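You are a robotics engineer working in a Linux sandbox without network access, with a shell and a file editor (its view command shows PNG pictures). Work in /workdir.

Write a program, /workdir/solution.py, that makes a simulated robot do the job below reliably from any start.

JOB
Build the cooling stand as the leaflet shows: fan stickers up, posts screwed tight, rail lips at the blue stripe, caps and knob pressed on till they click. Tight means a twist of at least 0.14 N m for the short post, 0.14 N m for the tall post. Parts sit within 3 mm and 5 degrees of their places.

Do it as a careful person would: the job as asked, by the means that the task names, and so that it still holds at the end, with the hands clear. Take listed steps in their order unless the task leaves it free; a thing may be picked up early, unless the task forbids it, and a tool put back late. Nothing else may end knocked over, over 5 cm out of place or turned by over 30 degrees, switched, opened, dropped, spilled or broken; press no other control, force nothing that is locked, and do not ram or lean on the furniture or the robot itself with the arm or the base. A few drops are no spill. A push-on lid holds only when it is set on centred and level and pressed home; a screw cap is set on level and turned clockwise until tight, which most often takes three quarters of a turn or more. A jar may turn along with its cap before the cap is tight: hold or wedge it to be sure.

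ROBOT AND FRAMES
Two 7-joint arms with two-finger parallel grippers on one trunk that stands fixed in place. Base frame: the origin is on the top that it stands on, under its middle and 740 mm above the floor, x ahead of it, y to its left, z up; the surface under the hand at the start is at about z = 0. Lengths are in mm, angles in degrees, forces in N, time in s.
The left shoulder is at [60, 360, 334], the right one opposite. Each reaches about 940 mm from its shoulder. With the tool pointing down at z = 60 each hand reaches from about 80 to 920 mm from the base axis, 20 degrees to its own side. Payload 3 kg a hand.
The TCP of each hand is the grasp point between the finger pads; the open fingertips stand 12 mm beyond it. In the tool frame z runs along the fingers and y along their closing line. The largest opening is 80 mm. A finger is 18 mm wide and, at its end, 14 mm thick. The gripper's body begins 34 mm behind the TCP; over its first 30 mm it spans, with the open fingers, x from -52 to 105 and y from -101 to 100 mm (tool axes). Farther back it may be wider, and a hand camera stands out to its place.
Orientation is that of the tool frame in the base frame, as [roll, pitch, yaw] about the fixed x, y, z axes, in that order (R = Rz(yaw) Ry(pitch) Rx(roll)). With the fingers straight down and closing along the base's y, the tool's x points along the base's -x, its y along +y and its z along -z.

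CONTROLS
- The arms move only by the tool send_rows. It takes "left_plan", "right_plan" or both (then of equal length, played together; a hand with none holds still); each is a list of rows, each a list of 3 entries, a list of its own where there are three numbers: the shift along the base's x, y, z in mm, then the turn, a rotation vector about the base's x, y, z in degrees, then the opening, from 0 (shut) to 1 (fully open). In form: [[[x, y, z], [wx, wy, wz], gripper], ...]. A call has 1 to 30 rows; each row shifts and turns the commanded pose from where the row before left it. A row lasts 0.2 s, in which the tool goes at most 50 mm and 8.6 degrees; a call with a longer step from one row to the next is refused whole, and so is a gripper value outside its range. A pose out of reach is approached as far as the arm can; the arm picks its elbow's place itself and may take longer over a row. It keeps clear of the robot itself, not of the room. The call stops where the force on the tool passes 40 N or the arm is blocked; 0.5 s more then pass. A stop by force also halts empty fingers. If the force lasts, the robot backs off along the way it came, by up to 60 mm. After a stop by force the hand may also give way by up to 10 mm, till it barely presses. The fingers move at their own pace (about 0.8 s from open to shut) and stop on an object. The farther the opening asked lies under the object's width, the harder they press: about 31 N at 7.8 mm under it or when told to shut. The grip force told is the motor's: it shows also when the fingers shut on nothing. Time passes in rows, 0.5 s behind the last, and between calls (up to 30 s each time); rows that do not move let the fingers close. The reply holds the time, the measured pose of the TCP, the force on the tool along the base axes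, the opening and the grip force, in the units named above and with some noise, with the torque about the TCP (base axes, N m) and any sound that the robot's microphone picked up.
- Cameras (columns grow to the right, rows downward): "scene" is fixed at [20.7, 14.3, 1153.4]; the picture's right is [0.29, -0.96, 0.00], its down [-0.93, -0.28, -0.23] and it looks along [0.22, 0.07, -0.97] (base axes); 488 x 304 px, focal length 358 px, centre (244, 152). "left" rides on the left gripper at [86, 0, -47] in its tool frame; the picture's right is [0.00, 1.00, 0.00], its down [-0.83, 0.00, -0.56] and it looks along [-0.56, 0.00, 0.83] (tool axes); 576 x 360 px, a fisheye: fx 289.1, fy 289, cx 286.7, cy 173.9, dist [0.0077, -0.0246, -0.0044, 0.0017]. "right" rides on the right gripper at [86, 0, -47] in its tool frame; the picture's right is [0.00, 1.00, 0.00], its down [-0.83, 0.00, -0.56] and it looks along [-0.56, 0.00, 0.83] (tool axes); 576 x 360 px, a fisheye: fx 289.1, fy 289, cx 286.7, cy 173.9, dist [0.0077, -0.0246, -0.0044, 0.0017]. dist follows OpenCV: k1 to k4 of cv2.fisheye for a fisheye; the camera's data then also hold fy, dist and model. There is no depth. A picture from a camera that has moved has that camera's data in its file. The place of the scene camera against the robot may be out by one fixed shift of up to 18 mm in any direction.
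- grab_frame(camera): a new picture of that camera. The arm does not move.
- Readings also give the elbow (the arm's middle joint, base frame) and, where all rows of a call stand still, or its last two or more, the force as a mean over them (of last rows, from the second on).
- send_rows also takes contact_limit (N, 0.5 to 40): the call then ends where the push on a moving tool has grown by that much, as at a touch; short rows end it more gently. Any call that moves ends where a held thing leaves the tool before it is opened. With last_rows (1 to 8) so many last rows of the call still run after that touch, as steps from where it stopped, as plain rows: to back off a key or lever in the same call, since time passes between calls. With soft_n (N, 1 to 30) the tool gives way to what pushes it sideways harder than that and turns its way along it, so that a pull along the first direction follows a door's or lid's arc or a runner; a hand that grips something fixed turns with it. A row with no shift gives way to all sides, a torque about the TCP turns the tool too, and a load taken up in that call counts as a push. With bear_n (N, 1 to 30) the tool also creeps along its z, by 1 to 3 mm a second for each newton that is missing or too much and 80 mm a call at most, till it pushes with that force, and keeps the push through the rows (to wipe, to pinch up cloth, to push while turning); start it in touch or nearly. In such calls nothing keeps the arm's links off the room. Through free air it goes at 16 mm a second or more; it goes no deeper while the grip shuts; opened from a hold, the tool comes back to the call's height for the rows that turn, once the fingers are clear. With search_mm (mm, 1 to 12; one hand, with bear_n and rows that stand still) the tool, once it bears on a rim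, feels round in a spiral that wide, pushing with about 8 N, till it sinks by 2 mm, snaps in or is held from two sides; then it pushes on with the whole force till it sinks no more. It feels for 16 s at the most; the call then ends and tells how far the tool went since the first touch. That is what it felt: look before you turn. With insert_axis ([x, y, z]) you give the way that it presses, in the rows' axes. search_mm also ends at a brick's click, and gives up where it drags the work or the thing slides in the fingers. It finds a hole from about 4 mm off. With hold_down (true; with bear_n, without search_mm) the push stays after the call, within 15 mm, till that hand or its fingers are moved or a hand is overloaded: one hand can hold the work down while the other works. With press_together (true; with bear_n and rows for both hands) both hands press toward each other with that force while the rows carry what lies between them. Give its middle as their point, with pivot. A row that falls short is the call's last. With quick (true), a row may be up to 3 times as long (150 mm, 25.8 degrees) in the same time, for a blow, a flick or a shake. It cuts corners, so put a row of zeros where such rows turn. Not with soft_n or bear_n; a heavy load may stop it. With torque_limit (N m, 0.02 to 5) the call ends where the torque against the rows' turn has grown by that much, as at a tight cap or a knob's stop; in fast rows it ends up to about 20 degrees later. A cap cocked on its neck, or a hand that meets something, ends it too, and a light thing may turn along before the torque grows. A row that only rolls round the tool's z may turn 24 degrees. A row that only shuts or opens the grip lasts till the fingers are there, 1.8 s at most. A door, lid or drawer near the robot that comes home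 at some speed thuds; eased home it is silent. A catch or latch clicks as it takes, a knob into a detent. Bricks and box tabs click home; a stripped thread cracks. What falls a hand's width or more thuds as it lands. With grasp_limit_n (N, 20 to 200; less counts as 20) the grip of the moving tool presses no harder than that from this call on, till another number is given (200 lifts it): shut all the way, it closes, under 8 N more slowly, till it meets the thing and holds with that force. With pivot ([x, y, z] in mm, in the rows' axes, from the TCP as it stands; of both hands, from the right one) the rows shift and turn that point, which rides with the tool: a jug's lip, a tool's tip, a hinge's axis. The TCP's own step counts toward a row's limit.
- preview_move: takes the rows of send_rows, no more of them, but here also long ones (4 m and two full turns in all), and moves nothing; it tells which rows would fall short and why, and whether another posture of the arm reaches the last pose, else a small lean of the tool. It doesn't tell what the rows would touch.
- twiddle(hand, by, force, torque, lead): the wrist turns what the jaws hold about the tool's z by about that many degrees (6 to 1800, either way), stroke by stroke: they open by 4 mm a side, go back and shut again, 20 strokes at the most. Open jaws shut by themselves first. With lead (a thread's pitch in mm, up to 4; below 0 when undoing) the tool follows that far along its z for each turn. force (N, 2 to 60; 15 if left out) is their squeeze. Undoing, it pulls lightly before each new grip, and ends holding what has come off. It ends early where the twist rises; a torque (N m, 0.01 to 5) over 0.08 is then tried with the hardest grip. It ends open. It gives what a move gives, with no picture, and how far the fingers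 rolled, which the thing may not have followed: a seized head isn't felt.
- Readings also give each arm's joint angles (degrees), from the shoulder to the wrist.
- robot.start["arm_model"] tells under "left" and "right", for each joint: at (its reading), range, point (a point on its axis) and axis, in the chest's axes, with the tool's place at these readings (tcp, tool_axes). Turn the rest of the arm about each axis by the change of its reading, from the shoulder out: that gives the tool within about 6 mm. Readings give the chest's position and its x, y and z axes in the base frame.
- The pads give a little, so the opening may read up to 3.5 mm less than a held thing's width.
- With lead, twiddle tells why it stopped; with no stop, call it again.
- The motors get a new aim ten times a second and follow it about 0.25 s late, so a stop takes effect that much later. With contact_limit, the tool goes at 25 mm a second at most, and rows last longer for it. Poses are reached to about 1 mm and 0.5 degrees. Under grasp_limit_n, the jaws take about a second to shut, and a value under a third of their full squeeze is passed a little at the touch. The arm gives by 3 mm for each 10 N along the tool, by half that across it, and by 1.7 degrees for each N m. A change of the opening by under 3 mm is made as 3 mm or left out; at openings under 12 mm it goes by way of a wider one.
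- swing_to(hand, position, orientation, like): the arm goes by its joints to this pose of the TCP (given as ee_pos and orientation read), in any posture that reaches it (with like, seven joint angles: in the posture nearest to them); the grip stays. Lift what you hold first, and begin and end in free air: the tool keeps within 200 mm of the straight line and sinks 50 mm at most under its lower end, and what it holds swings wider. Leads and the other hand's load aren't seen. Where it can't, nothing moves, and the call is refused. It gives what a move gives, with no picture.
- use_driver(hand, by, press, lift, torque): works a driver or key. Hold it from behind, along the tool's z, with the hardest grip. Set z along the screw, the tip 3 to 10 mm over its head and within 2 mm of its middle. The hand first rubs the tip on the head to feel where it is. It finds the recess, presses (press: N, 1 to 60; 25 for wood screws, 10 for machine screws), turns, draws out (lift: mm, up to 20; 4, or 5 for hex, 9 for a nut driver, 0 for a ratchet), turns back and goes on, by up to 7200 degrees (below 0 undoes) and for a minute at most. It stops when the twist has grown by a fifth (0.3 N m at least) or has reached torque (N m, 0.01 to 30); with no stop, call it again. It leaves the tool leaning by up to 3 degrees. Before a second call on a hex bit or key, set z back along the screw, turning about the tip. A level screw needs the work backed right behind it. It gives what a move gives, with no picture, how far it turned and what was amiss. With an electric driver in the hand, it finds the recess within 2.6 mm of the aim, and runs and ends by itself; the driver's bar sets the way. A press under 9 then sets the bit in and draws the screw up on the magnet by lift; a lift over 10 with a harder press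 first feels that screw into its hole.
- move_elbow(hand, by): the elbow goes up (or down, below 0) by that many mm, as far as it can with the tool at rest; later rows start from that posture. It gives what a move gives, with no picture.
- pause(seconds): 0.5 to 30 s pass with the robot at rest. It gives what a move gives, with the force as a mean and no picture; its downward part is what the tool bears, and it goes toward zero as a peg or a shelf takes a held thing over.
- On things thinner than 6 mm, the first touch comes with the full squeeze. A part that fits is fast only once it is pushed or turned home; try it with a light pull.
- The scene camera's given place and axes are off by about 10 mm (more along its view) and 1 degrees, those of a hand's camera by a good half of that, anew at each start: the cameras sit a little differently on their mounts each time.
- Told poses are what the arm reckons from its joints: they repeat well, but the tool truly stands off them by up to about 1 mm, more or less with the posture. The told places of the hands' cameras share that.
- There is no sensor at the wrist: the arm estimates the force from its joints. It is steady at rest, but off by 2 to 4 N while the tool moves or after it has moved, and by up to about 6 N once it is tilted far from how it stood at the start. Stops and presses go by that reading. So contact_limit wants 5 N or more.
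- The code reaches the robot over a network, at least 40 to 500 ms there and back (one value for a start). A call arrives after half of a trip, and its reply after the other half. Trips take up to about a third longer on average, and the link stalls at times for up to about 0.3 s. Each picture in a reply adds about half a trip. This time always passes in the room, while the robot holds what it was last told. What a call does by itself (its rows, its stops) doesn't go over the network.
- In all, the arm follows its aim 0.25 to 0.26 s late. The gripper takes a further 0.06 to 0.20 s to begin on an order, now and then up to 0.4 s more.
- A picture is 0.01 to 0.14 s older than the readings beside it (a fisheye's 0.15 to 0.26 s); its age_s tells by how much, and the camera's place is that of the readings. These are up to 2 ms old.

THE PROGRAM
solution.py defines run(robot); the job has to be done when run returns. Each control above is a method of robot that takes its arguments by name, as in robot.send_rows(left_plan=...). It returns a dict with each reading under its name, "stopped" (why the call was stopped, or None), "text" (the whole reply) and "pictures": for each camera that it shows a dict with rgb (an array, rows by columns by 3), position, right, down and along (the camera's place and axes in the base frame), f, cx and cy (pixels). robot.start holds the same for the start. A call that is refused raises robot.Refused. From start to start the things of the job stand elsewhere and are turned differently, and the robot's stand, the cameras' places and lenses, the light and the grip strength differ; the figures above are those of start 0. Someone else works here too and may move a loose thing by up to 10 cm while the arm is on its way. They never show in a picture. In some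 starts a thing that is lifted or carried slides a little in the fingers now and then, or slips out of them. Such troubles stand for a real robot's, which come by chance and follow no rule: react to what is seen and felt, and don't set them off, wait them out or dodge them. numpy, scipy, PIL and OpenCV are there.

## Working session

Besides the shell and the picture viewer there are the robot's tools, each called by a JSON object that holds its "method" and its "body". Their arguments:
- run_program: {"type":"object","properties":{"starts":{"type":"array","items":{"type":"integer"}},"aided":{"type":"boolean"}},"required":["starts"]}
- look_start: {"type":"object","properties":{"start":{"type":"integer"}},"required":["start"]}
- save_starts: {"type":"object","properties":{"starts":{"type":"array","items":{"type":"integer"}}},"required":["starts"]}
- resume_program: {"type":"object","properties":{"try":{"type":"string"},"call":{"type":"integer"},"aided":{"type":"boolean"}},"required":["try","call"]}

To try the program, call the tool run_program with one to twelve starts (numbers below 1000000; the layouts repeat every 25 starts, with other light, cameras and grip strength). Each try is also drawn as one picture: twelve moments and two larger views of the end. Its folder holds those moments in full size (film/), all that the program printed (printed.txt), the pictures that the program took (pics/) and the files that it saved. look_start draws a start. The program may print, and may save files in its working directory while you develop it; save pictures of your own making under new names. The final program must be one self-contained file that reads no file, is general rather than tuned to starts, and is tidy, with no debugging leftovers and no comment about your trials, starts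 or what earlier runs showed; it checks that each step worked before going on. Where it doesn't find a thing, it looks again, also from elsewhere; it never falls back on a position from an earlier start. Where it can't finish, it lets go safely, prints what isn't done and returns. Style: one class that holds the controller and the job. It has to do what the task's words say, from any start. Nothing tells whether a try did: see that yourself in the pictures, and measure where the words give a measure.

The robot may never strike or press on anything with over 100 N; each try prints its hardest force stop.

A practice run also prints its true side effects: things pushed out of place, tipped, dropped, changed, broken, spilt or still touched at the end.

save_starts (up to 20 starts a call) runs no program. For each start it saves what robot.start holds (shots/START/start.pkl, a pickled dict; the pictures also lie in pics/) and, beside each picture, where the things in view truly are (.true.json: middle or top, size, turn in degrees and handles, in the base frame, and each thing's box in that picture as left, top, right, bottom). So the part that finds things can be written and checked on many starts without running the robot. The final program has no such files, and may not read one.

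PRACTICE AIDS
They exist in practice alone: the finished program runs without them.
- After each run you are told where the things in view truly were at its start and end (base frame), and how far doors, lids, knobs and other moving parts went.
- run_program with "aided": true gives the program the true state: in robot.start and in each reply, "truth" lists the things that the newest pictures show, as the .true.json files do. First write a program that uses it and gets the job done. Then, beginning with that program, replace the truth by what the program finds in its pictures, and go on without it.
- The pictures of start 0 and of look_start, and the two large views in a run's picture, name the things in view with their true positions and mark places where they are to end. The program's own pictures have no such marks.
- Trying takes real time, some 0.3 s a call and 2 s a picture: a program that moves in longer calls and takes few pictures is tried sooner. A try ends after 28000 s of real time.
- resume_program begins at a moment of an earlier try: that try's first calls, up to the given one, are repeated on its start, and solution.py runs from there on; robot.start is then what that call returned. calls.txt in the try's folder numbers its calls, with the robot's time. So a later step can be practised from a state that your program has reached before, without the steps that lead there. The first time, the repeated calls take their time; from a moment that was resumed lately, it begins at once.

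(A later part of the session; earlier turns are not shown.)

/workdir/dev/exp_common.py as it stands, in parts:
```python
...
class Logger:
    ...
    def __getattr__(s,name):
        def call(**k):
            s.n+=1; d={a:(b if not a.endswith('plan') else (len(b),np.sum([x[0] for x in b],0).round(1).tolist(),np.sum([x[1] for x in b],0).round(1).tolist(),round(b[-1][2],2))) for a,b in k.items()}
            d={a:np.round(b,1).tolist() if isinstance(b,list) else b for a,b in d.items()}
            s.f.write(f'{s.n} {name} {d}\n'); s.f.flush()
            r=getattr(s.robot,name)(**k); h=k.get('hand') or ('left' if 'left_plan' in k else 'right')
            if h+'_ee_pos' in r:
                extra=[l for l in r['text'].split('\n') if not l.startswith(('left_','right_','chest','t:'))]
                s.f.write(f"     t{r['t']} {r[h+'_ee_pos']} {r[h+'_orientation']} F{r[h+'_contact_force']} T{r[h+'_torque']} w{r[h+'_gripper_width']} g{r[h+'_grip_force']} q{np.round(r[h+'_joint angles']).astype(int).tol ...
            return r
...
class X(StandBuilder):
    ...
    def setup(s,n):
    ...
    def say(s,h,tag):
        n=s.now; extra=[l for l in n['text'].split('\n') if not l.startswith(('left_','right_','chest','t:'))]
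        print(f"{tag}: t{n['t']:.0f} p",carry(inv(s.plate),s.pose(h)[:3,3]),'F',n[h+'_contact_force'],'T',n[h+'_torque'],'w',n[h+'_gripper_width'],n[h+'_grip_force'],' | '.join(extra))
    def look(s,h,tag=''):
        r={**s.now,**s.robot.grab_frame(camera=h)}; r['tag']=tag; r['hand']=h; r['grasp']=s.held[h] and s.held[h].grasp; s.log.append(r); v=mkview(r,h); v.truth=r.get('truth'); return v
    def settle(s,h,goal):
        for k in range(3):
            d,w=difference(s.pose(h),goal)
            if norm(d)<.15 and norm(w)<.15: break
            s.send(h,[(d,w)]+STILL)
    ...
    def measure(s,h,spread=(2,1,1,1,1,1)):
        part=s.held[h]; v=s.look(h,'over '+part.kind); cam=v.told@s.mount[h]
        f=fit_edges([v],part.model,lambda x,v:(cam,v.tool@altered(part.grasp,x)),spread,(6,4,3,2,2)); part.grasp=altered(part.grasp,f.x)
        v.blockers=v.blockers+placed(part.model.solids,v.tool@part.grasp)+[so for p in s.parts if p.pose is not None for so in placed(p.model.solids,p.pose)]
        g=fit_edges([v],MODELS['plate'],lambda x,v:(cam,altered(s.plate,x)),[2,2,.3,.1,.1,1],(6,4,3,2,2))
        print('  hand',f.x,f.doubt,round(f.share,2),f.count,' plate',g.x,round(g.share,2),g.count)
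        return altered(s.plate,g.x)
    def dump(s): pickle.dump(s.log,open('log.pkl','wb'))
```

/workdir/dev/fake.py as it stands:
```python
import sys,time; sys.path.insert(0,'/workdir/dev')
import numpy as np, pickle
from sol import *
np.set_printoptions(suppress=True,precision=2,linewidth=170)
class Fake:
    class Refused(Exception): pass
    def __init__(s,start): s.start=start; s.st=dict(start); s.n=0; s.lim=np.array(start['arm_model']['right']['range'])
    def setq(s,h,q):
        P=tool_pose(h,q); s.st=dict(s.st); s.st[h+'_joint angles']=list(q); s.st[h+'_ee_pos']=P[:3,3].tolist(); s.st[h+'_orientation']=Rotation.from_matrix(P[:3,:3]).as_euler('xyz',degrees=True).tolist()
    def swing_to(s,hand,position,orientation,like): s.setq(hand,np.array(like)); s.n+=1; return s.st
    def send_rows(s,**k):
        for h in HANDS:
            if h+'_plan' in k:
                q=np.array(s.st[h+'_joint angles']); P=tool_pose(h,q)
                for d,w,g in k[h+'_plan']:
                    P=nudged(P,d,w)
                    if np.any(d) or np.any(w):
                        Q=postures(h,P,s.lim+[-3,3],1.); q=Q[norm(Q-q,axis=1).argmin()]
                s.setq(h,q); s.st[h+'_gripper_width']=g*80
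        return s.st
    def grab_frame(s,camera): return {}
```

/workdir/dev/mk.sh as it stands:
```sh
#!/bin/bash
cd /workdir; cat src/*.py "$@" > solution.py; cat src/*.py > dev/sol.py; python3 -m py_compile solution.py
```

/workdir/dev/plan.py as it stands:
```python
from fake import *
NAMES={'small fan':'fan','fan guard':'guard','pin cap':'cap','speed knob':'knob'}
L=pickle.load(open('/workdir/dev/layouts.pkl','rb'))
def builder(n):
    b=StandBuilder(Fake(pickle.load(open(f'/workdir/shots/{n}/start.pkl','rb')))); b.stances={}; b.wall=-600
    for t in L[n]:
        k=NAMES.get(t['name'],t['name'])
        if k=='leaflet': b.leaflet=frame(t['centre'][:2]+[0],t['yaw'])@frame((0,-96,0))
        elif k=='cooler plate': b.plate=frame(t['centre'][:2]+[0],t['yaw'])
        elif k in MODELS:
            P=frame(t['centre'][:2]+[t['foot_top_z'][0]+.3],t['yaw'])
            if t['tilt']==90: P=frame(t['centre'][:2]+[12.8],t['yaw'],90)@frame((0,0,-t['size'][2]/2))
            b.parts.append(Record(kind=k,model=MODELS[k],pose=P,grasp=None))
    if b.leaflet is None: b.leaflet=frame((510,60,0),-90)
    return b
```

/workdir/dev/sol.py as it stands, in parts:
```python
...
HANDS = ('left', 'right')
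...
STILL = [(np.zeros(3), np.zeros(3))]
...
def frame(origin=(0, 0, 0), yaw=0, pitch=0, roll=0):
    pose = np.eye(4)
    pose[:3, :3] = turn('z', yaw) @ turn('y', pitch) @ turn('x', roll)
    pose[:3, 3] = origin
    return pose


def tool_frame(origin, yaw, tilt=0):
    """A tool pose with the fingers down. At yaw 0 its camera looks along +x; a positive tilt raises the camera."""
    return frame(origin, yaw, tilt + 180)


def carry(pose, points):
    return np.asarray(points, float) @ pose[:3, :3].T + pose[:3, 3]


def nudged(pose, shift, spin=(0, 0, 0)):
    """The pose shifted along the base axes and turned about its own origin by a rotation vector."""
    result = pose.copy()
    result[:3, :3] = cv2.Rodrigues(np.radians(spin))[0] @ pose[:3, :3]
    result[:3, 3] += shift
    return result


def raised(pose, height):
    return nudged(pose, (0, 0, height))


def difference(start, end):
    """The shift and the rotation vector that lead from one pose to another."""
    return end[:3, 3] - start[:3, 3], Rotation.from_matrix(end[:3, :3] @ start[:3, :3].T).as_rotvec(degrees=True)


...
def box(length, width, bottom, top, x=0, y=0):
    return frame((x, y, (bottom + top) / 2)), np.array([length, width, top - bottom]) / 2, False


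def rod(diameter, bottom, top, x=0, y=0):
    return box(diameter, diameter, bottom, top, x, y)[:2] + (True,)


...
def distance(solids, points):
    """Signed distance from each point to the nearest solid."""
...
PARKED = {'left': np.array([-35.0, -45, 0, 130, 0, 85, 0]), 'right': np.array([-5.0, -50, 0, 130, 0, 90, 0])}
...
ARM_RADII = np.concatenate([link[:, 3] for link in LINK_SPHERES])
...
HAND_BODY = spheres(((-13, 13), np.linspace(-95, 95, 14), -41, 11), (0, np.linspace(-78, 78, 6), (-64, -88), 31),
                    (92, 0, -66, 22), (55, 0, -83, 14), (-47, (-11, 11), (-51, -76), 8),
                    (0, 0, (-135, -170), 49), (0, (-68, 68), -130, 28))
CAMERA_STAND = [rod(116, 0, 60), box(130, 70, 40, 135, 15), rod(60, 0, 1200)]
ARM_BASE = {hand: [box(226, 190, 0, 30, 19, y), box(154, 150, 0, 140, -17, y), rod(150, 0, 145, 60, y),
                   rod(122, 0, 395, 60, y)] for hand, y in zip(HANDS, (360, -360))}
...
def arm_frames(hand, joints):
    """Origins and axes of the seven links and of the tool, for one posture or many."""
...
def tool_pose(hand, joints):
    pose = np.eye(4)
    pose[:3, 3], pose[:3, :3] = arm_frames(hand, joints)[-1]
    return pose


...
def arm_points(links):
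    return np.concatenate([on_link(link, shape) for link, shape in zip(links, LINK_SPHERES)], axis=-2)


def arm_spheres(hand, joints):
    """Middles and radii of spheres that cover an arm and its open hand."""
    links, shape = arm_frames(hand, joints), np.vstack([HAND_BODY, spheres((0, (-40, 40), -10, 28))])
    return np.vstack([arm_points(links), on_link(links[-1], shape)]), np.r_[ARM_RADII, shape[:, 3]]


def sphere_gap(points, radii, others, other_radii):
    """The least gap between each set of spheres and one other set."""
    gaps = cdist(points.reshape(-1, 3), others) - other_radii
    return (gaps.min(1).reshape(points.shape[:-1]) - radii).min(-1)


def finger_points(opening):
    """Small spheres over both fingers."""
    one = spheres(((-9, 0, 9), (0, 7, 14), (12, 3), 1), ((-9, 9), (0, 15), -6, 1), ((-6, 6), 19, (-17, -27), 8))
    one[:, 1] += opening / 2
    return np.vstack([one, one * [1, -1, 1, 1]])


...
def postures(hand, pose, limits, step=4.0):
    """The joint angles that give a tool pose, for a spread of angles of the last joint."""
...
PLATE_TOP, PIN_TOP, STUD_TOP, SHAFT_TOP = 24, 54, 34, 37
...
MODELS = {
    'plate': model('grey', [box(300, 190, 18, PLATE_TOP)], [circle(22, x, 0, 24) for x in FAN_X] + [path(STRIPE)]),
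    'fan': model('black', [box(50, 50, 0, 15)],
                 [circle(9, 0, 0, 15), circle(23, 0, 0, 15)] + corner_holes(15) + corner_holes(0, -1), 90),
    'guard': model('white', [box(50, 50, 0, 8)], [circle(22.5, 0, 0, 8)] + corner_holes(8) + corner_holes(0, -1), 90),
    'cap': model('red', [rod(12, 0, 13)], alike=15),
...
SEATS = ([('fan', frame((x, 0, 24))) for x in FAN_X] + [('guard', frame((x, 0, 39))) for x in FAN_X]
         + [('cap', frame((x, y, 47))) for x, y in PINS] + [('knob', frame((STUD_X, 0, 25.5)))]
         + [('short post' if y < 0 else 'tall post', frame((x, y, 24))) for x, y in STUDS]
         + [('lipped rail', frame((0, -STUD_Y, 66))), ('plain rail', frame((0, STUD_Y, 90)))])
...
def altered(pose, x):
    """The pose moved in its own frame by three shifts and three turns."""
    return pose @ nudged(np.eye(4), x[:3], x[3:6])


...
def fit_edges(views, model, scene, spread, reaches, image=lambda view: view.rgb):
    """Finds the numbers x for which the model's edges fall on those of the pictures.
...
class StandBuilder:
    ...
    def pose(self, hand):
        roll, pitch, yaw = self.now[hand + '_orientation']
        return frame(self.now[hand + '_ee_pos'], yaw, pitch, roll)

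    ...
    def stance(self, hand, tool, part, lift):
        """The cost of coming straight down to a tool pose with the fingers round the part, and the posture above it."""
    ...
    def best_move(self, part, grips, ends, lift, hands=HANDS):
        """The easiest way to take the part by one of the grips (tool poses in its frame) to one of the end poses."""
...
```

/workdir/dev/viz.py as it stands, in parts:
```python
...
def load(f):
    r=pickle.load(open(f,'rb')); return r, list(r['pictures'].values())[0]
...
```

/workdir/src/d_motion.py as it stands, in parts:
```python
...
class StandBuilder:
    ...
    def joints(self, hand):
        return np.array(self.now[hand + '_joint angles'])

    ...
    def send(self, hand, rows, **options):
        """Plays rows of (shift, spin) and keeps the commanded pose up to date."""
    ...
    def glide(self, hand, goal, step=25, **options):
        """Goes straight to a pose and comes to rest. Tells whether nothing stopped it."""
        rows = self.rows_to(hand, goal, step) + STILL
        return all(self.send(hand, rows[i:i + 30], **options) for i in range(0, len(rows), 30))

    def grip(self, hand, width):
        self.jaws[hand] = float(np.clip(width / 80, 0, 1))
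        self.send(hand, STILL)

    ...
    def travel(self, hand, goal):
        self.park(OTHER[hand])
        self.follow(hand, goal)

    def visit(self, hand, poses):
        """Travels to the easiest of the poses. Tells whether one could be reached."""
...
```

View /workdir/m.png

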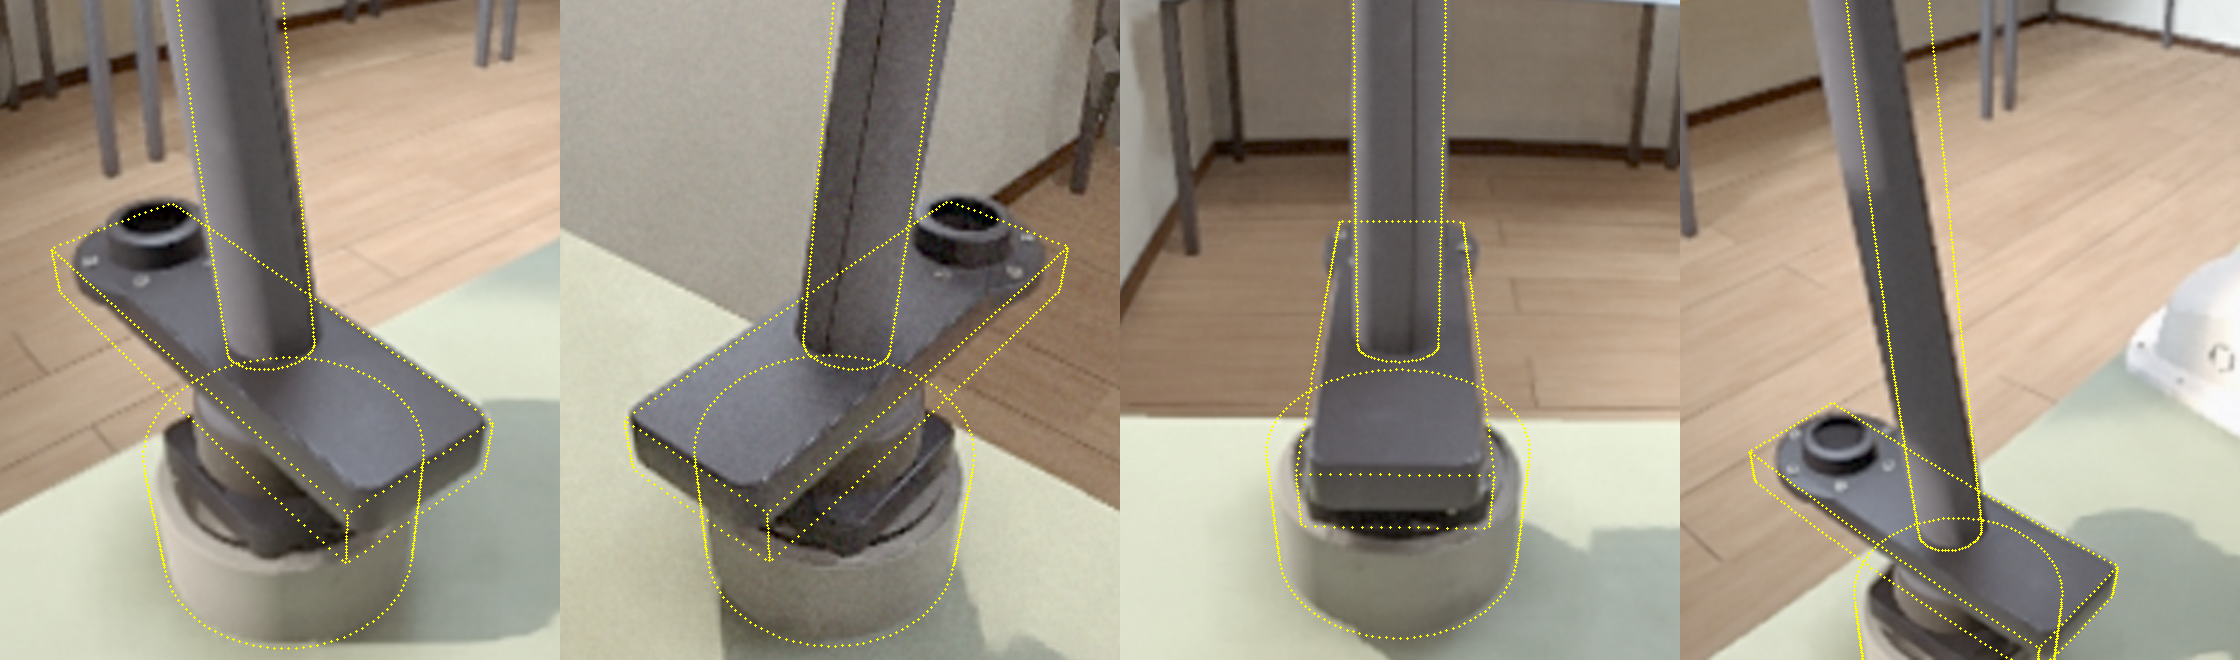

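```bash
cd /workdir && python3 - <<'E'
p='src/a_geometry.py'; s=open(p).read()
s=s.replace("CAMERA_STAND = [rod(116, 0, 60), box(130, 70, 40, 135, 15), rod(60, 0, 1200)]","""CAMERA_STAND = [rod(102, 0, 58), rod(60, 0, 90), box(190, 60, 82, 101, -26),
                (frame((-4, 0, 100), 0, -10) @ frame((0, 0, 450)), np.array([20, 20, 450.0]), True)]""")
open(p,'w').write(s)
E
dev/mk.sh
cat > dev/t7.py <<'E'
from plan import *
import sol
sol.FINGER_ROOM=5; sol.HOVER=70
P={'left':[[-35,-45,0,130,0,85,0],[0,-65,0,115,0,90,0],[-95,-10,0,110,0,80,0]],'right':[[-5,-50,0,130,0,90,0],[10,-65,0,115,0,90,0],[50,-45,0,80,0,90,0]]}
for h in HANDS: print([tool_pose(h,np.array(q))[:3,3] for q in P[h]])
for n in range(25):
    b=builder(n); b.parts=[]
    for k,S in SEATS:
        m=MODELS[k]; part=Record(model=m,pose=b.plate@S); 
        G=[frame(yaw=a)@tool_frame(m.hold,0) for a in (m.turns if m.round else (0,180))]
        line=[];best=99
        for i in range(3):
            for h in HANDS: sol.PARKED[h]=np.array(P[h][i],float)
            b.stances={}
            for h in HANDS:
                c=np.array([b.stance(h,b.plate@S@g,part,30)[0] for g in G]); line.append(f'{h[0]}{i} {c.min():4.1f} ({(c<12).sum():2d})')
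                if (c<8).sum()>=(6 if 'post' in k else 1) : best=min(best,c.min())
            if i==0 and best<7: break
        else: print(n,k,part.pose[:2,3].round(),' '.join(line))
        b.parts.append(part)
E
python3 dev/t7.py
```

```text
[array([332.65, 550.91, 542.86]), array([250.07, 360.  , 750.34]), array([ 15.82, 864.94, 467.09])]
[array([ 356.28, -385.92,  559.67]), array([ 247.19, -326.99,  750.34]), array([ 193.44, -200.97,  931.01])]
0 short post [ 89. 214.] l0  inf ( 0) r0  inf ( 0) l1  inf ( 0) r1  inf ( 0) l2  inf ( 0) r2  0.4 ( 6)
2 cap [280. 345.] l0 12.0 (24) r0  8.6 (22) l1 12.0 (24) r1  6.3 (23) l2 12.0 (24) r2  6.8 (23)
2 short post [228. 378.] l0  inf ( 0) r0  inf ( 0) l1  inf ( 0) r1  inf ( 0) l2  inf ( 0) r2  inf ( 0)
4 short post [183. 282.] l0  inf ( 0) r0  inf ( 0) l1  inf ( 0) r1  2.2 ( 6) l2  inf ( 0) r2  inf ( 0)
8 knob [121. -46.] l0  inf ( 0) r0  inf ( 0) l1  inf ( 0) r1  inf ( 0) l2  inf ( 0) r2  inf ( 0)
8 short post [117.  26.] l0  5.0 ( 3) r0  4.4 ( 3) l1  5.0 ( 3) r1  4.4 ( 3) l2  5.0 ( 3) r2  4.4 ( 3)
12 short post [ 80. 227.] l0  inf ( 0) r0  inf ( 0) l1  inf ( 0) r1  inf ( 0) l2  inf ( 0) r2  inf ( 0)
19 short post [104.  57.] l0  7.1 ( 4) r0  3.4 ( 4) l1  7.1 ( 4) r1  3.4 ( 4) l2  7.1 ( 4) r2  3.4 ( 4)
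19 tall post [146. 194.] l0 13.0 ( 0) r0  inf ( 0) l1 13.0 ( 0) r1  1.9 (20) l2 13.0 ( 0) r2  0.3 (20)
23 short post [104. 212.] l0  inf ( 0) r0  inf ( 0) l1  inf ( 0) r1  inf ( 0) l2  inf ( 0) r2  0.3 ( 6)
```

```bash
cd /workdir && cat > dev/exp_fan.py <<'E'
FINGER_ROOM=5; HOVER=60
def grips(m,tilts):
    return [frame(yaw=a)@tool_frame(np.add(m.hold,(0,0,2.5 if t else 0)),0,t) for a in (m.turns if len(m.turns)>1 else (0,180)) for t in tilts]
def put(s,kind,S,top,off,mode):
    m=MODELS[kind]; s.stances={}; up=top-S[2,3]+3
    for tilts in ((0,),(20,-20)):
        opts=[(s.best_move(p,grips(m,tilts),[s.plate@S@frame(yaw=a) for a in m.turns],up+30),p) for p in s.parts if p.kind==kind and not hasattr(p,'done') and p.pose[2,2]>.9]
        mv,part=min(opts,key=lambda o:o[0].cost)
        if mv.cost<np.inf: break
    h=mv.hand; print('=====',kind,h,round(mv.cost,1),tilts); T=part.pose@mv.grip; w=m.size[1]+10
    s.grip(h,w); s.travel(h,mv.joints); v=s.look(h,'hover '+kind); cam=v.told@s.mount[h]
    f=fit_edges([v],m,lambda x,v:(cam,altered(part.pose,x)),[2,2,0,0,0,0 if m.round else 2],(6,4,3,2,2)); print('  part',f.x,round(f.share,2),f.count); part.pose=altered(part.pose,f.x); T=part.pose@mv.grip
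    s.glide(h,raised(T,20)); s.glide(h,T,step=4,contact_limit=10); s.settle(h,T); s.look(h,'at '+kind); s.grip(h,0); s.say(h,'closed')
    part.grasp=inv(s.pose(h))@part.pose; part.pose=None; s.held[h]=part; s.look(h,'held '+kind)
    s.glide(h,raised(T,HOVER)); s.stances={}
    T=mv.end@mv.grip; s.travel(h,s.stance(h,T,part,up+30)[1]); S=inv(s.plate)@mv.end
    s.measure(h); s.glide(h,raised(T,up)); plate=s.measure(h)
    T=nudged(plate@S@inv(part.grasp),off); s.settle(h,raised(T,up)); s.say(h,'above')
    mode(s,h,T)
    print('left to go',s.pose(h)[2,3]-T[2,3]); s.look(h,'down'); s.grip(h,w); s.say(h,'open'); part.pose=s.plate@S; part.done=1; s.held[h]=None
    s.glide(h,raised(s.aim[h],60)); s.look(h,'done')
def m1(s,h,T):
    s.glide(h,raised(T,-1),step=3,contact_limit=8); s.say(h,'down')
    if s.pose(h)[2,3]>T[2,3]+2: m2(s,h,T)
def m2(s,h,T):
    s.send(h,STILL*12,bear_n=8,insert_axis=[0,0,-1]); s.say(h,'bear')
    if s.pose(h)[2,3]>T[2,3]+3: s.send(h,STILL*10,bear_n=10,search_mm=4,insert_axis=[0,0,-1]); s.say(h,'search')
    if s.pose(h)[2,3]>T[2,3]+3: s.send(h,STILL*12,bear_n=10); s.say(h,'bear')
def m3(s,h,T):
    for z in (5,3,1,-1,-3,-5,-7): s.glide(h,raised(T,z),step=2); s.say(h,f'step {z}')
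    s.glide(h,T,step=3)
def m4(s,h,T):
    s.send(h,STILL*10,bear_n=25,search_mm=4); s.say(h,'search')
def m5(s,h,T):
    s.send(h,STILL*10,bear_n=25); s.say(h,'bear')
def run(robot):
    s=X(robot); s.setup(22); s.wall=-600
    try:
        for k in HANDS: P=s.pose(k); s.glide(k, nudged(P,(0,0,max(0,340-P[2,3]))))
        plan=[(0,m1),(.8,m1),(1.8,m2),(0,m2),(.8,m1),(1.8,m1),(0,m3),(.7,m3),(1.5,m4),(0,m4),(0,m5),(.7,m5),(0,m3)]
        for (kind,S),(off,mode) in zip(SEATS,plan): put(s,kind,S,SHAFT_TOP if kind=='knob' else PIN_TOP,(off*.7,off*.7,0),mode)
    finally: s.dump()
E
dev/mk.sh dev/exp_common.py dev/exp_fan.py
```

```text
(no output)
```

{"method": "run_program", "body": {"starts": [22], "aided": true}}

```text
start 22: the program crashed; ended at 98 s after 76 calls; force stops 0; side effects: none; picture: runs/012_start22/film.png
truly, at the start (base frame, mm): cooler plate middle [294.0, 94.0, 27.0], turned -96.0 degrees; small fan middle [205.0, 312.0, 8.0], turned 128.0 degrees; fan guard middle [360.0, 320.0, 16.0], turned -90.0 degrees; small fan middle [294.0, 342.0, 8.0], turned -91.0 degrees; fan guard middle [360.0, 405.0, 16.0], turned -90.0 degrees; small fan middle [289.0, 483.0, 8.0], turned 9.0 degrees; fan guard middle [363.0, 479.0, 16.0], turned -87.0 degrees; lipped rail middle [426.0, 417.0, 14.0], turned -89.0 degrees; plain rail middle [450.0, -240.0, 7.0], turned -86.0 degrees; pin cap middle [254.0, -93.0, 7.0], turned -143.0 degrees; pin cap middle [284.0, -145.0, 7.0], turned -172.0 degrees; pin cap middle [281.0, -208.0, 7.0], turned 20.0 degrees; pin cap middle [258.0, -259.0, 7.0], turned -90.0 degrees; short post middle [375.0, -116.0, 13.0], turned 175.0 degrees; short post middle [357.0, -177.0, 13.0], turned 112.0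 degrees; tall post middle [342.0, -261.0, 13.0], turned -50.0 degrees
truly, at the end (base frame, mm): cooler plate middle [294.0, 94.0, 27.0], turned -96.0 degrees; small fan middle [205.0, 312.0, 8.0], turned 128.0 degrees; fan guard middle [360.0, 320.0, 16.0], turned -90.0 degrees; small fan middle [302.0, 169.0, 32.0], turned 174.0 degrees; fan guard middle [360.0, 405.0, 16.0], turned -90.0 degrees; small fan middle [295.0, 95.0, 32.0], turned 174.0 degrees; fan guard middle [363.0, 479.0, 16.0], turned -87.0 degrees; lipped rail middle [426.0, 417.0, 14.0], turned -89.0 degrees; plain rail middle [450.0, -240.0, 7.0], turned -86.0 degrees; pin cap middle [254.0, -93.0, 7.0], turned -143.0 degrees; pin cap middle [140.0, -101.0, 7.0], turned 50.0 degrees; pin cap middle [284.0, -145.0, 7.0], turned -172.0 degrees; pin cap middle [281.0, -208.0, 7.0], turned 20.0 degrees; pin cap middle [258.0, -259.0, 7.0], turned -90.0 degrees; short post middle [375.0, -116.0, 13.0], turned 175.0 degrees; short post middle [357.0, -177.0, 13.0], turned 112.0 degrees
e tool's z of: [290.0, -110.0]
  hand [-1.7   0.43  0.35  0.1  -0.02 -0.11] [0.23 0.09 0.15 0.28 0.23 0.26] 0.87 227  plate [ 0.83 -0.7   0.03 -0.08 -0.07  0.06] 0.81 426
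  hand [-0.1  -0.2  -0.15 -0.23  0.37  0.08] [0.23 0.09 0.15 0.27 0.23 0.26] 0.88 227  plate [-0.31 -0.01  0.21  0.02  0.04  0.06] 0.8 357
above: t76 p [-1.43  0.06 71.6 ] F [-0.8, -0.4, 1.4] T [-0.01, -0.09, 0.13] w 49.3 27.0 left joints allow a turn about the tool's z of: [300.0, -80.0]
down: t79 p [-0.93  0.11 38.5 ] F [0.5, -0.5, 1.8] T [0.04, 0.01, 0.1] w 49.3 27.3 left joints allow a turn about the tool's z of: [300.0, -120.0] | stopped in row 13 (left hand): the force on the tool changed by as much as was asked; the commanded pose now lies on the row's line, as far along as the tool got
left to go -0.10662335074463414
open: t81 p [-0.93  0.11 38.5 ] F [0.6, 0.1, 2.0] T [0.05, 0.02, 0.09] w 60.5 0.0 left joints allow a turn about the tool's z of: [300.0, -120.0]
===== fan right 10.7 (20, -20)
  part [ 0.21  0.56  0.    0.    0.   -0.4 ] 0.96 244
Traceback (most recent call last):
  File "solution.py", line 791, in run
    for (kind,S),(off,mode) in zip(SEATS,plan): put(s,kind,S,SHAFT_TOP if kind=='knob' else PIN_TOP,(off*.7,off*.7,0),mode)
                                                ~~~^^^^^^^^^^^^^^^^^^^^^^^^^^^^^^^^^^^^^^^^^^^^^^^^^^^^^^^^^^^^^^^^^^^^^^^^
  File "solution.py", line 763, in put
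    s.glide(h,raised(T,20)); s.glide(h,T,step=4,contact_limit=10); s.settle(h,T); s.look(h,'at '+kind); s.grip(h,0); s.say(h,'closed')
                                                                   ~~~~~~~~^^^^^
  File "solution.py", line 735, in settle
    s.send(h,[(d,w)]+STILL)
    ~~~~~~^^^^^^^^^^^^^^^^^
  File "solution.py", line 473, in send
    self.now = self.robot.send_rows(**{hand + '_plan': plan}, **options)
               ~~~~~~~~~~~~~~~~~~~~^^^^^^^^^^^^^^^^^^^^^^^^^^^^^^^^^^^^^
  File "solution.py", line 708, in call
    r=getattr(s.robot,name)(**k); h=k.get('hand') or ('left' if 'left_plan' in k else 'right')
Refused: row 1 steps farther than a row can; nothing moved
```

```bash
cd /workdir && sed 's/left joints allow.*of: \[[^]]*\]//; s/right joints allow.*of: \[[^]]*\]//' runs/012_start22/printed.txt | cut -c1-260 | head -24; sed -i "s/'chest','t:'))\]/'chest','t:','left joints','right joints'))]/" dev/exp_common.py; sed 's/left joints allow.*of: \[[^]]*\]//; s/right joints allow.*of: \[[^]]*\]//' runs/012_start22/calls.log | tail -16 | cut -c1-300
```

```text
===== fan right 7.5 (0,)
  part [-0.25 -0.02  0.    0.    0.    0.35] 0.96 244
closed: t20 p [-247.52  -24.36   15.  ] F [-0.2, 0.4, -0.1] T [-0.19, -0.2, -0.15] w 49.3 26.3 
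  hand [-0.73 -0.04  0.13  0.03  0.29  0.05] [0.1  0.23 0.14 0.21 0.27 0.27] 0.88 226  plate [-0.35 -0.39 -0.02  0.   -0.02 -0.01] 0.9 313
  hand [ 0.33 -0.03  0.21 -0.02 -0.09  0.  ] [0.09 0.22 0.14 0.21 0.27 0.26] 0.88 226  plate [ 0.06 -0.82  0.27  0.03  0.01 -0.19] 0.84 275
above: t32 p [-75.71  -0.57  72.2 ] F [-0.5, -0.4, 0.1] T [-0.02, -0.11, -0.19] w 49.3 26.6 
down: t35 p [-75.85  -0.18  38.6 ] F [-1.0, -0.5, 5.7] T [-0.06, 0.05, -0.15] w 49.3 26.4 
left to go -0.04620406063924776
open: t36 p [-75.55  -0.15  37.4 ] F [-0.4, 0.8, 1.0] T [0.03, -0.09, -0.16] w 60.5 0.0 
===== fan left 12.6 (0,)
  part [0.99 0.65 0.   0.   0.   0.26] 0.93 244
closed: t57 p [-387.11  -42.64   14.9 ] F [0.6, 0.1, 0.3] T [0.08, 0.08, 0.06] w 49.3 27.3 
  hand [-1.7   0.43  0.35  0.1  -0.02 -0.11] [0.23 0.09 0.15 0.28 0.23 0.26] 0.87 227  plate [ 0.83 -0.7   0.03 -0.08 -0.07  0.06] 0.81 426
  hand [-0.1  -0.2  -0.15 -0.23  0.37  0.08] [0.23 0.09 0.15 0.27 0.23 0.26] 0.88 227  plate [-0.31 -0.01  0.21  0.02  0.04  0.06] 0.8 357
above: t76 p [-1.43  0.06 71.6 ] F [-0.8, -0.4, 1.4] T [-0.01, -0.09, 0.13] w 49.3 27.0 
down: t79 p [-0.93  0.11 38.5 ] F [0.5, -0.5, 1.8] T [0.04, 0.01, 0.1] w 49.3 27.3  | stopped in row 13 (left hand): the force on the tool changed by as much as was asked; the commanded pose now lies on the row's line, as far along as the tool got
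left to go -0.10662335074463414
open: t81 p [-0.93  0.11 38.5 ] F [0.6, 0.1, 2.0] T [0.05, 0.02, 0.09] w 60.5 0.0 
===== fan right 10.7 (20, -20)
  part [ 0.21  0.56  0.    0.    0.   -0.4 ] 0.96 244
Traceback (most recent call last):
68 swing_to {'hand': 'right', 'position': [487.9, -181.9, 410.4], 'orientation': [-179.5, -19.9, -71.8], 'like': [12.9, -16.2, 15.6, 124.8, -16.0, 74.4, -75.7]}
     t90.2 [488.4, -181.4, 409.6] [-179.8, -20.1, -71.5] F[-1.4, 0.2, 2.3] T[0.12, 0.02, -0.13] w60.5 g0.0 q[14, -16, 14, 125, -17, 75, -76] 
69 swing_to {'hand': 'right', 'position': [367.9, 91.8, 189.0], 'orientation': [161.0, 5.7, 52.1], 'like': [30.5, 17.6, 31.4, 119.5, -31.9, 58.7, -151.6]}
     t92.8 [367.6, 91.8, 188.9] [161.1, 5.6, 52.2] F[0.2, 1.4, 1.1] T[0.14, -0.06, -0.13] w60.5 g0.1 q[31, 17, 31, 120, -32, 58, -152] 
70 swing_to {'hand': 'right', 'position': [205.0, 312.0, 76.8], 'orientation': [-180.0, -20.0, 128.0], 'like': [21.4, 70.2, 62.7, 99.1, -63.9, 42.5, -202.2]}
71 swing_to {'hand': 'right', 'position': [279.9, 207.6, 89.9], 'orientation': [177.0, 3.8, 96.7], 'like': [26.3, 43.8, 46.7, 109.4, -47.8, 50.4, -177.0]}
     t94.5 [279.9, 207.6, 89.9] [177.1, 4.0, 97.0] F[1.5, -0.1, 0.8] T[0.05, -0.01, -0.35] w60.5 g0.0 q[26, 44, 47, 109, -48, 51, -177] 
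72 swing_to {'hand': 'right', 'position': [205.0, 312.0, 76.8], 'orientation': [-180.0, -20.0, 128.0], 'like': [21.4, 70.2, 62.7, 99.1, -63.9, 42.5, -202.2]}
     t96.1 [204.8, 312.1, 76.6] [-179.8, -20.0, 128.0] F[0.0, -0.3, -0.8] T[-0.03, -0.09, -0.29] w60.5 g0.0 q[22, 69, 62, 99, -62, 42, -203] 
73 grab_frame {'camera': 'right'}
74 send_rows {'right_plan': (3, [-0.6, -0.2, -40.0], [0.0, -0.0, -0.4], 0.75)}
     t97.2 [205.0, 311.9, 74.4] [-179.8, -20.1, 127.9] F[-0.4, 0.2, 0.2] T[-0.09, -0.09, -0.21] w60.5 g0.1 q[22, 70, 62, 99, -62, 42, -203] right hand out of reach, approached as far as the arm can: row 1 (row 1: the arm would meet the robot's body; short by 17.0 mm and 0.0 degrees) | 
75 send_rows {'right_plan': (6, [0.0, 0.0, -20.0], [0.0, -0.0, -0.0], 0.75), 'contact_limit': 10}
     t98.0 [205.0, 311.8, 74.3] [-179.8, -20.1, 127.9] F[-0.3, 0.2, 0.2] T[-0.08, -0.09, -0.2] w60.5 g0.0 q[22, 70, 62, 99, -62, 42, -203] right hand out of reach, approached as far as the arm can: row 1 (row 1: the arm would meet the robot's body; short by 4.0 mm and 0.0 degrees) | 
76 send_rows {'right_plan': (2, [-0.6, 0.0, -57.5], [0.0, -0.2, -0.4], 0.75)}
```

```bash
cd /workdir && python3 - <<'E'
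p='dev/exp_common.py'; s=open(p).read()
s=s.replace("            r=getattr(s.robot,name)(**k); h=","""            try: r=getattr(s.robot,name)(**k)
            except s.Refused as e: s.f.write(f'     REFUSED {e}\\n'); raise
            h=""")
open(p,'w').write(s)
E
cat > dev/exp_probe.py <<'E'
import re
def run(robot):
    s=X(robot); s.setup(22); s.wall=-600; s.parts=[]; out=[]
    for k in HANDS: P=s.pose(k); s.glide(k, nudged(P,(0,0,max(0,340-P[2,3]))))
    for h,tg,azs in (('right',(60,360),(-20,-50,-80)),('left',(60,360),(-70,-30,20,70))):
      for az in azs:
        u=np.array([np.cos(np.radians(az)),np.sin(np.radians(az)),0])
        for yaw in (0,90,180):
          for tilt in ((0,25) if h=='right' else (15,45)):
            t=tilt*(1 if yaw==0 else -1)
            if yaw==90 and tilt>20: continue
            T0=tool_frame(np.r_[tg,130]+260*u,az+yaw,t)
            try:
                if not s.visit(h,[T0]): continue
            except Trouble as e: print(e); continue
            for z in (16,60):
                T=tool_frame(np.r_[tg,z]+260*u,az+yaw,t); d,w=difference(s.aim[h],T)
                r=s.robot.preview_move(**{h+'_plan':[[d.tolist(),w.tolist(),.5]]+[[(-6*u).tolist(),[0,0,0],.5]]*29})
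                m=re.search(r'\(row (\d+): ([^;]*); short by ([\d.]+)',r['text'])
                if m: out.append((h,az,yaw,t,z,260-6*(int(m[1])-1),m[2],float(m[3]),s.joints(h)))
    print(r.keys()); pickle.dump(out,open('probe.pkl','wb'))
E
dev/mk.sh dev/exp_common.py dev/exp_probe.py
```

```text
(no output)
```

{"method": "run_program", "body": {"starts": [22]}}

```text
start 22: the program ran to its end; ended at 142 s after 120 calls; force stops 0; side effects: none; picture: runs/013_start22/film.png
truly, at the start (base frame, mm): cooler plate middle [294.0, 94.0, 27.0], turned -96.0 degrees; small fan middle [205.0, 312.0, 8.0], turned 128.0 degrees; fan guard middle [360.0, 320.0, 16.0], turned -90.0 degrees; small fan middle [294.0, 342.0, 8.0], turned -91.0 degrees; fan guard middle [360.0, 405.0, 16.0], turned -90.0 degrees; small fan middle [289.0, 483.0, 8.0], turned 9.0 degrees; fan guard middle [363.0, 479.0, 16.0], turned -87.0 degrees; lipped rail middle [426.0, 417.0, 14.0], turned -89.0 degrees; plain rail middle [450.0, -240.0, 7.0], turned -86.0 degrees; pin cap middle [254.0, -93.0, 7.0], turned -143.0 degrees; pin cap middle [284.0, -145.0, 7.0], turned -172.0 degrees; pin cap middle [281.0, -208.0, 7.0], turned 20.0 degrees; pin cap middle [258.0, -259.0, 7.0], turned -90.0 degrees; short post middle [375.0, -116.0, 13.0], turned 175.0 degrees; short post middle [357.0, -177.0, 13.0], turned 112.0 degrees; tall post middle [342.0, -261.0, 13.0], turned -50.0 degrees
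truly, at the end (base frame, mm): cooler plate middle [294.0, 94.0, 27.0], turned -96.0 degrees; small fan middle [205.0, 312.0, 8.0], turned 128.0 degrees; fan guard middle [360.0, 320.0, 16.0], turned -90.0 degrees; small fan middle [294.0, 342.0, 8.0], turned -91.0 degrees; fan guard middle [360.0, 405.0, 16.0], turned -90.0 degrees; small fan middle [289.0, 483.0, 8.0], turned 9.0 degrees; fan guard middle [363.0, 479.0, 16.0], turned -87.0 degrees; lipped rail middle [426.0, 417.0, 14.0], turned -89.0 degrees; plain rail middle [450.0, -240.0, 7.0], turned -86.0 degrees; pin cap middle [254.0, -93.0, 7.0], turned -143.0 degrees; pin cap middle [140.0, -101.0, 7.0], turned 50.0 degrees; pin cap middle [284.0, -145.0, 7.0], turned -172.0 degrees; pin cap middle [281.0, -208.0, 7.0], turned 20.0 degrees; pin cap middle [180.0, -306.0, 7.0], turned -68.0 degrees; pin cap middle [258.0, -259.0, 7.0], turned -90.0 degrees; short post middle [375.0, -116.0, 13.0], turned 175.0 degrees
dict_keys(['stopped', 'text', 'left hand would fall short', 'pictures'])
```

```bash
cd /workdir && grep REFUSED runs/013_start22/calls.log | cut -c1-200; cat > dev/t12.py <<'E'
from plan import *
out=pickle.load(open('/workdir/runs/013_start22/probe.pkl','rb'))
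for h,az,yaw,t,z,r,why,short,q in out:
    u=np.array([np.cos(np.radians(az)),np.sin(np.radians(az)),0]); r=r+short
    T=tool_frame(np.r_[60,360,z]+r*u,az+yaw,t); shape=np.vstack([HAND_BODY,finger_points(40)]); pts=carry(T,shape[:,:3])
    g=distance(ARM_BASE['left'],pts)-shape[:,3]; i=g.argmin()
    Q=postures(h,T,np.array([[-170,170],[-102,102],[-170,170],[0,178],[-170,170],[-37,183],[-213,123]])); s=''
    if len(Q):
        qq=Q[norm(Q-q,axis=1).argmin()]; P=arm_points(arm_frames(h,qq)); s=f'arm {(distance(ARM_BASE["left"],P[-9:])-ARM_RADII[-9:]).min():4.0f}'
        if h=='right': s+=f' other {sphere_gap(P,ARM_RADII,*arm_spheres("left",PARKED["left"])):4.0f}'
    print(h[0],az,yaw,t,z,round(r),why[-22:],f'gap {g.min():4.0f} at',shape[i,:3].round(),'r',round(norm(pts[i,:2]-[60,360])-shape[i,3]),'z',round(pts[i,2]),s)
E
python3 dev/t12.py
```

```text
r -20 0 0 16 213  meet the robot's body gap   24 at [ 92.   0. -66.] r 99 z 82 arm   85 other   52
r -20 0 0 60 213  meet the robot's body gap   24 at [ 92.   0. -66.] r 99 z 126 arm   77 other   19
r -20 0 25 16 173  meet the robot's body gap   21 at [ 92.   0. -66.] r 96 z 115 arm   64 other   24
r -20 0 25 60 174 uld meet the other arm gap   24 at [ 92.   0. -66.] r 97 z 159 arm   65 other    2
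r -20 90 0 16 207  meet the robot's body gap   23 at [  0.  78. -64.] r 98 z 80 arm   89 other   55
r -20 90 0 60 207  meet the robot's body gap   23 at [  0.  78. -64.] r 98 z 124 arm   81 other   23
r -20 180 0 16 156  meet the robot's body gap   27 at [-47. -11. -51.] r 102 z 67 arm   45 other   19
r -20 180 0 60 156 uld meet the other arm gap   27 at [-47. -11. -51.] r 102 z 111 arm   45 other   -2
r -20 180 -25 16 138 uld meet the other arm gap   33 at [-9. 34. 12.] r 128 z 9 arm   37 other    4
r -20 180 -25 60 132  meet the robot's body gap   29 at [-47. -11. -51.] r 104 z 126 arm   32 other  -30
r -50 0 0 16 214  meet the robot's body gap   25 at [ 92.   0. -66.] r 100 z 82 arm   56 other   43
r -50 0 0 60 214  meet the robot's body gap   25 at [ 92.   0. -66.] r 100 z 126 arm   64 other   22
r -50 0 25 16 175  meet the robot's body gap   23 at [ 92.   0. -66.] r 98 z 115 arm   62 other   20
r -50 0 25 60 181 uld meet the other arm gap   30 at [ 92.   0. -66.] r 104 z 159 arm   79 other   15
r -50 90 0 16 209  meet the robot's body gap   16 at [ 13.  95. -41.] r 104 z 57 arm   96 other   42
r -50 90 0 60 209  meet the robot's body gap   25 at [  0.  78. -64.] r 100 z 124 arm   98 other   25
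r -50 180 0 16 159 uld meet the other arm gap   27 at [-13.   7. -41.] r 135 z 57 arm   48 other    2
r -50 180 0 60 185 uld meet the other arm gap   55 at [-47. -11. -51.] r 130 z 111 arm   74 other    2
r -50 180 -25 16 134  meet the robot's body gap    9 at [-9. 20. 12.] r 121 z 9 arm   42 other   16
r -50 180 -25 60 134  meet the robot's body gap   24 at [-9. 20. 12.] r 121 z 53 arm   49 other   -3
r -80 0 0 16 213  meet the robot's body gap   24 at [ 92.   0. -66.] r 99 z 82 arm  100 other   55
r -80 0 0 60 213  meet the robot's body gap   24 at [ 92.   0. -66.] r 99 z 126 arm  102 other   40
r -80 0 25 16 173  meet the robot's body gap   21 at [ 92.   0. -66.] r 96 z 115 arm  132 other  120
r -80 0 25 60 170  meet the robot's body gap   20 at [ 92.   0. -66.] r 93 z 159 arm  138 other  100
r -80 90 0 16 207  meet the robot's body gap   19 at [-13.  95. -41.] r 102 z 57 arm   94 other   50
r -80 90 0 60 207  meet the robot's body gap   23 at [  0.  78. -64.] r 98 z 124 arm   96 other   34
r -80 180 0 16 156 uld meet the other arm gap   27 at [-47. -11. -51.] r 102 z 67 arm   45 other   10
r -80 180 0 60 183 uld meet the other arm gap   53 at [-47. -11. -51.] r 128 z 111 arm   72 other   12
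r -80 180 -25 16 132  meet the robot's body gap   15 at [ -9. -34.  12.] r 123 z 9 arm   92 other   84
r -80 180 -25 60 132  meet the robot's body gap   27 at [ -9. -34.  12.] r 123 z 53 arm  100 other   66
l -70 0 15 16 192  meet the robot's body gap   23 at [ 92.   0. -66.] r 98 z 104 arm   19
l -70 0 15 60 195 (1 is at the shoulder) gap   26 at [ 92.   0. -66.] r 101 z 148 arm   82
l -70 0 45 16 137  meet the robot's body gap    7 at [ 9. 34. 12.] r 126 z 14 arm  108
l -70 0 45 60 118 (1 is at the shoulder) gap   14 at [-9. 34. 12.] r 120 z 45 arm   89
l -70 90 -15 16 205  meet the robot's body gap   17 at [ 13.  95. -41.] r 101 z 52 arm   95
l -70 90 -15 60 205  meet the robot's body gap   22 at [  0.  78. -64.] r 97 z 122 arm  100
l -70 180 -15 16 206 (1 is at the shoulder) gap   72 at [-47. -11. -51.] r 166 z 77 arm   68
l -70 180 -15 60 223 (1 is at the shoulder) gap   98 at [ -9. -34.  12.] r 213 z 51 arm   51
l -70 180 -45 16 109  meet the robot's body gap  -15 at [ -9. -27.  12.] r 97 z 14 arm   80
l -70 180 -45 60 118 (1 is at the shoulder) gap   14 at [  9. -34.  12.] r 120 z 45 arm   89
l -30 0 15 16 193  meet the robot's body gap   24 at [ 92.   0. -66.] r 99 z 104 arm   20
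l -30 0 15 60 195 (1 is at the shoulder) gap   26 at [ 92.   0. -66.] r 101 z 148 arm   82
l -30 0 45 16 138  meet the robot's body gap   17 at [  9. -34.  12.] r 127 z 14 arm  109
l -30 0 45 60 118 (1 is at the shoulder) gap   14 at [ 92.   0. -66.] r 78 z 172 arm   89
l -30 90 -15 16 205  meet the robot's body gap   14 at [ 13.  95. -41.] r 101 z 52 arm   95
l -30 90 -15 60 205  meet the robot's body gap   22 at [  0.  78. -64.] r 97 z 122 arm  100
l -30 180 -15 16 206 (1 is at the shoulder) gap   79 at [-47.  11. -51.] r 166 z 77 arm   68
l -30 180 -15 60 223 (1 is at the shoulder) gap  103 at [-9. 34. 12.] r 213 z 51 arm   51
l -30 180 -45 16 110  meet the robot's body gap   -8 at [-9. 34. 12.] r 100 z 14 arm   81
l -30 180 -45 60 118 (1 is at the shoulder) gap   18 at [ 9. 34. 12.] r 120 z 45 arm   89
l 20 0 15 16 187  meet the robot's body gap   18 at [ 92.   0. -66.] r 93 z 104 arm   79
l 20 0 15 60 194 (1 is at the shoulder) gap   25 at [ 92.   0. -66.] r 100 z 148 arm   81
l 20 0 45 16 132  meet the robot's body gap   17 at [ 92.   0. -66.] r 92 z 128 arm  103
l 20 0 45 60 118 (1 is at the shoulder) gap   14 at [ 92.   0. -66.] r 78 z 172 arm   89
l 20 180 -15 16 205 (1 is at the shoulder) gap   90 at [-47.  11. -51.] r 165 z 77 arm   67
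l 20 180 -15 60 223 (1 is at the shoulder) gap  108 at [-47. -11. -51.] r 183 z 121 arm   51
l 20 180 -45 16 104  meet the robot's body gap   -1 at [ -9. -34.  12.] r 94 z 14 arm   75
l 20 180 -45 60 118 (1 is at the shoulder) gap   28 at [  0. -34.  12.] r 114 z 52 arm   89
l 70 0 15 16 180  meet the robot's body gap   11 at [ 92.   0. -66.] r 86 z 104 arm   73
l 70 0 15 60 194 (1 is at the shoulder) gap   25 at [ 92.   0. -66.] r 100 z 148 arm   81
l 70 0 45 16 125  meet the robot's body gap   -3 at [  9. -34.  12.] r 114 z 14 arm   96
l 70 0 45 60 118 (1 is at the shoulder) gap   14 at [ -9. -34.  12.] r 120 z 45 arm   89
l 70 90 -15 16 192  meet the robot's body gap    9 at [  0.  78. -64.] r 84 z 78 arm   83
l 70 90 -15 60 192  meet the robot's body gap    9 at [  0.  78. -64.] r 84 z 122 arm   87
l 70 180 -15 16 205 (1 is at the shoulder) gap   71 at [-47.  11. -51.] r 165 z 77 arm   67
l 70 180 -15 60 223 (1 is at the shoulder) gap   98 at [-9. 34. 12.] r 213 z 51 arm   51
l 70 180 -45 16 97  meet the robot's body gap  -15 at [-9. 20. 12.] r 84 z 14 arm   68
l 70 180 -45 60 104 (1 is at the shoulder) gap   14 at [ 9. 20. 12.] r 103 z 45 arm   80
```

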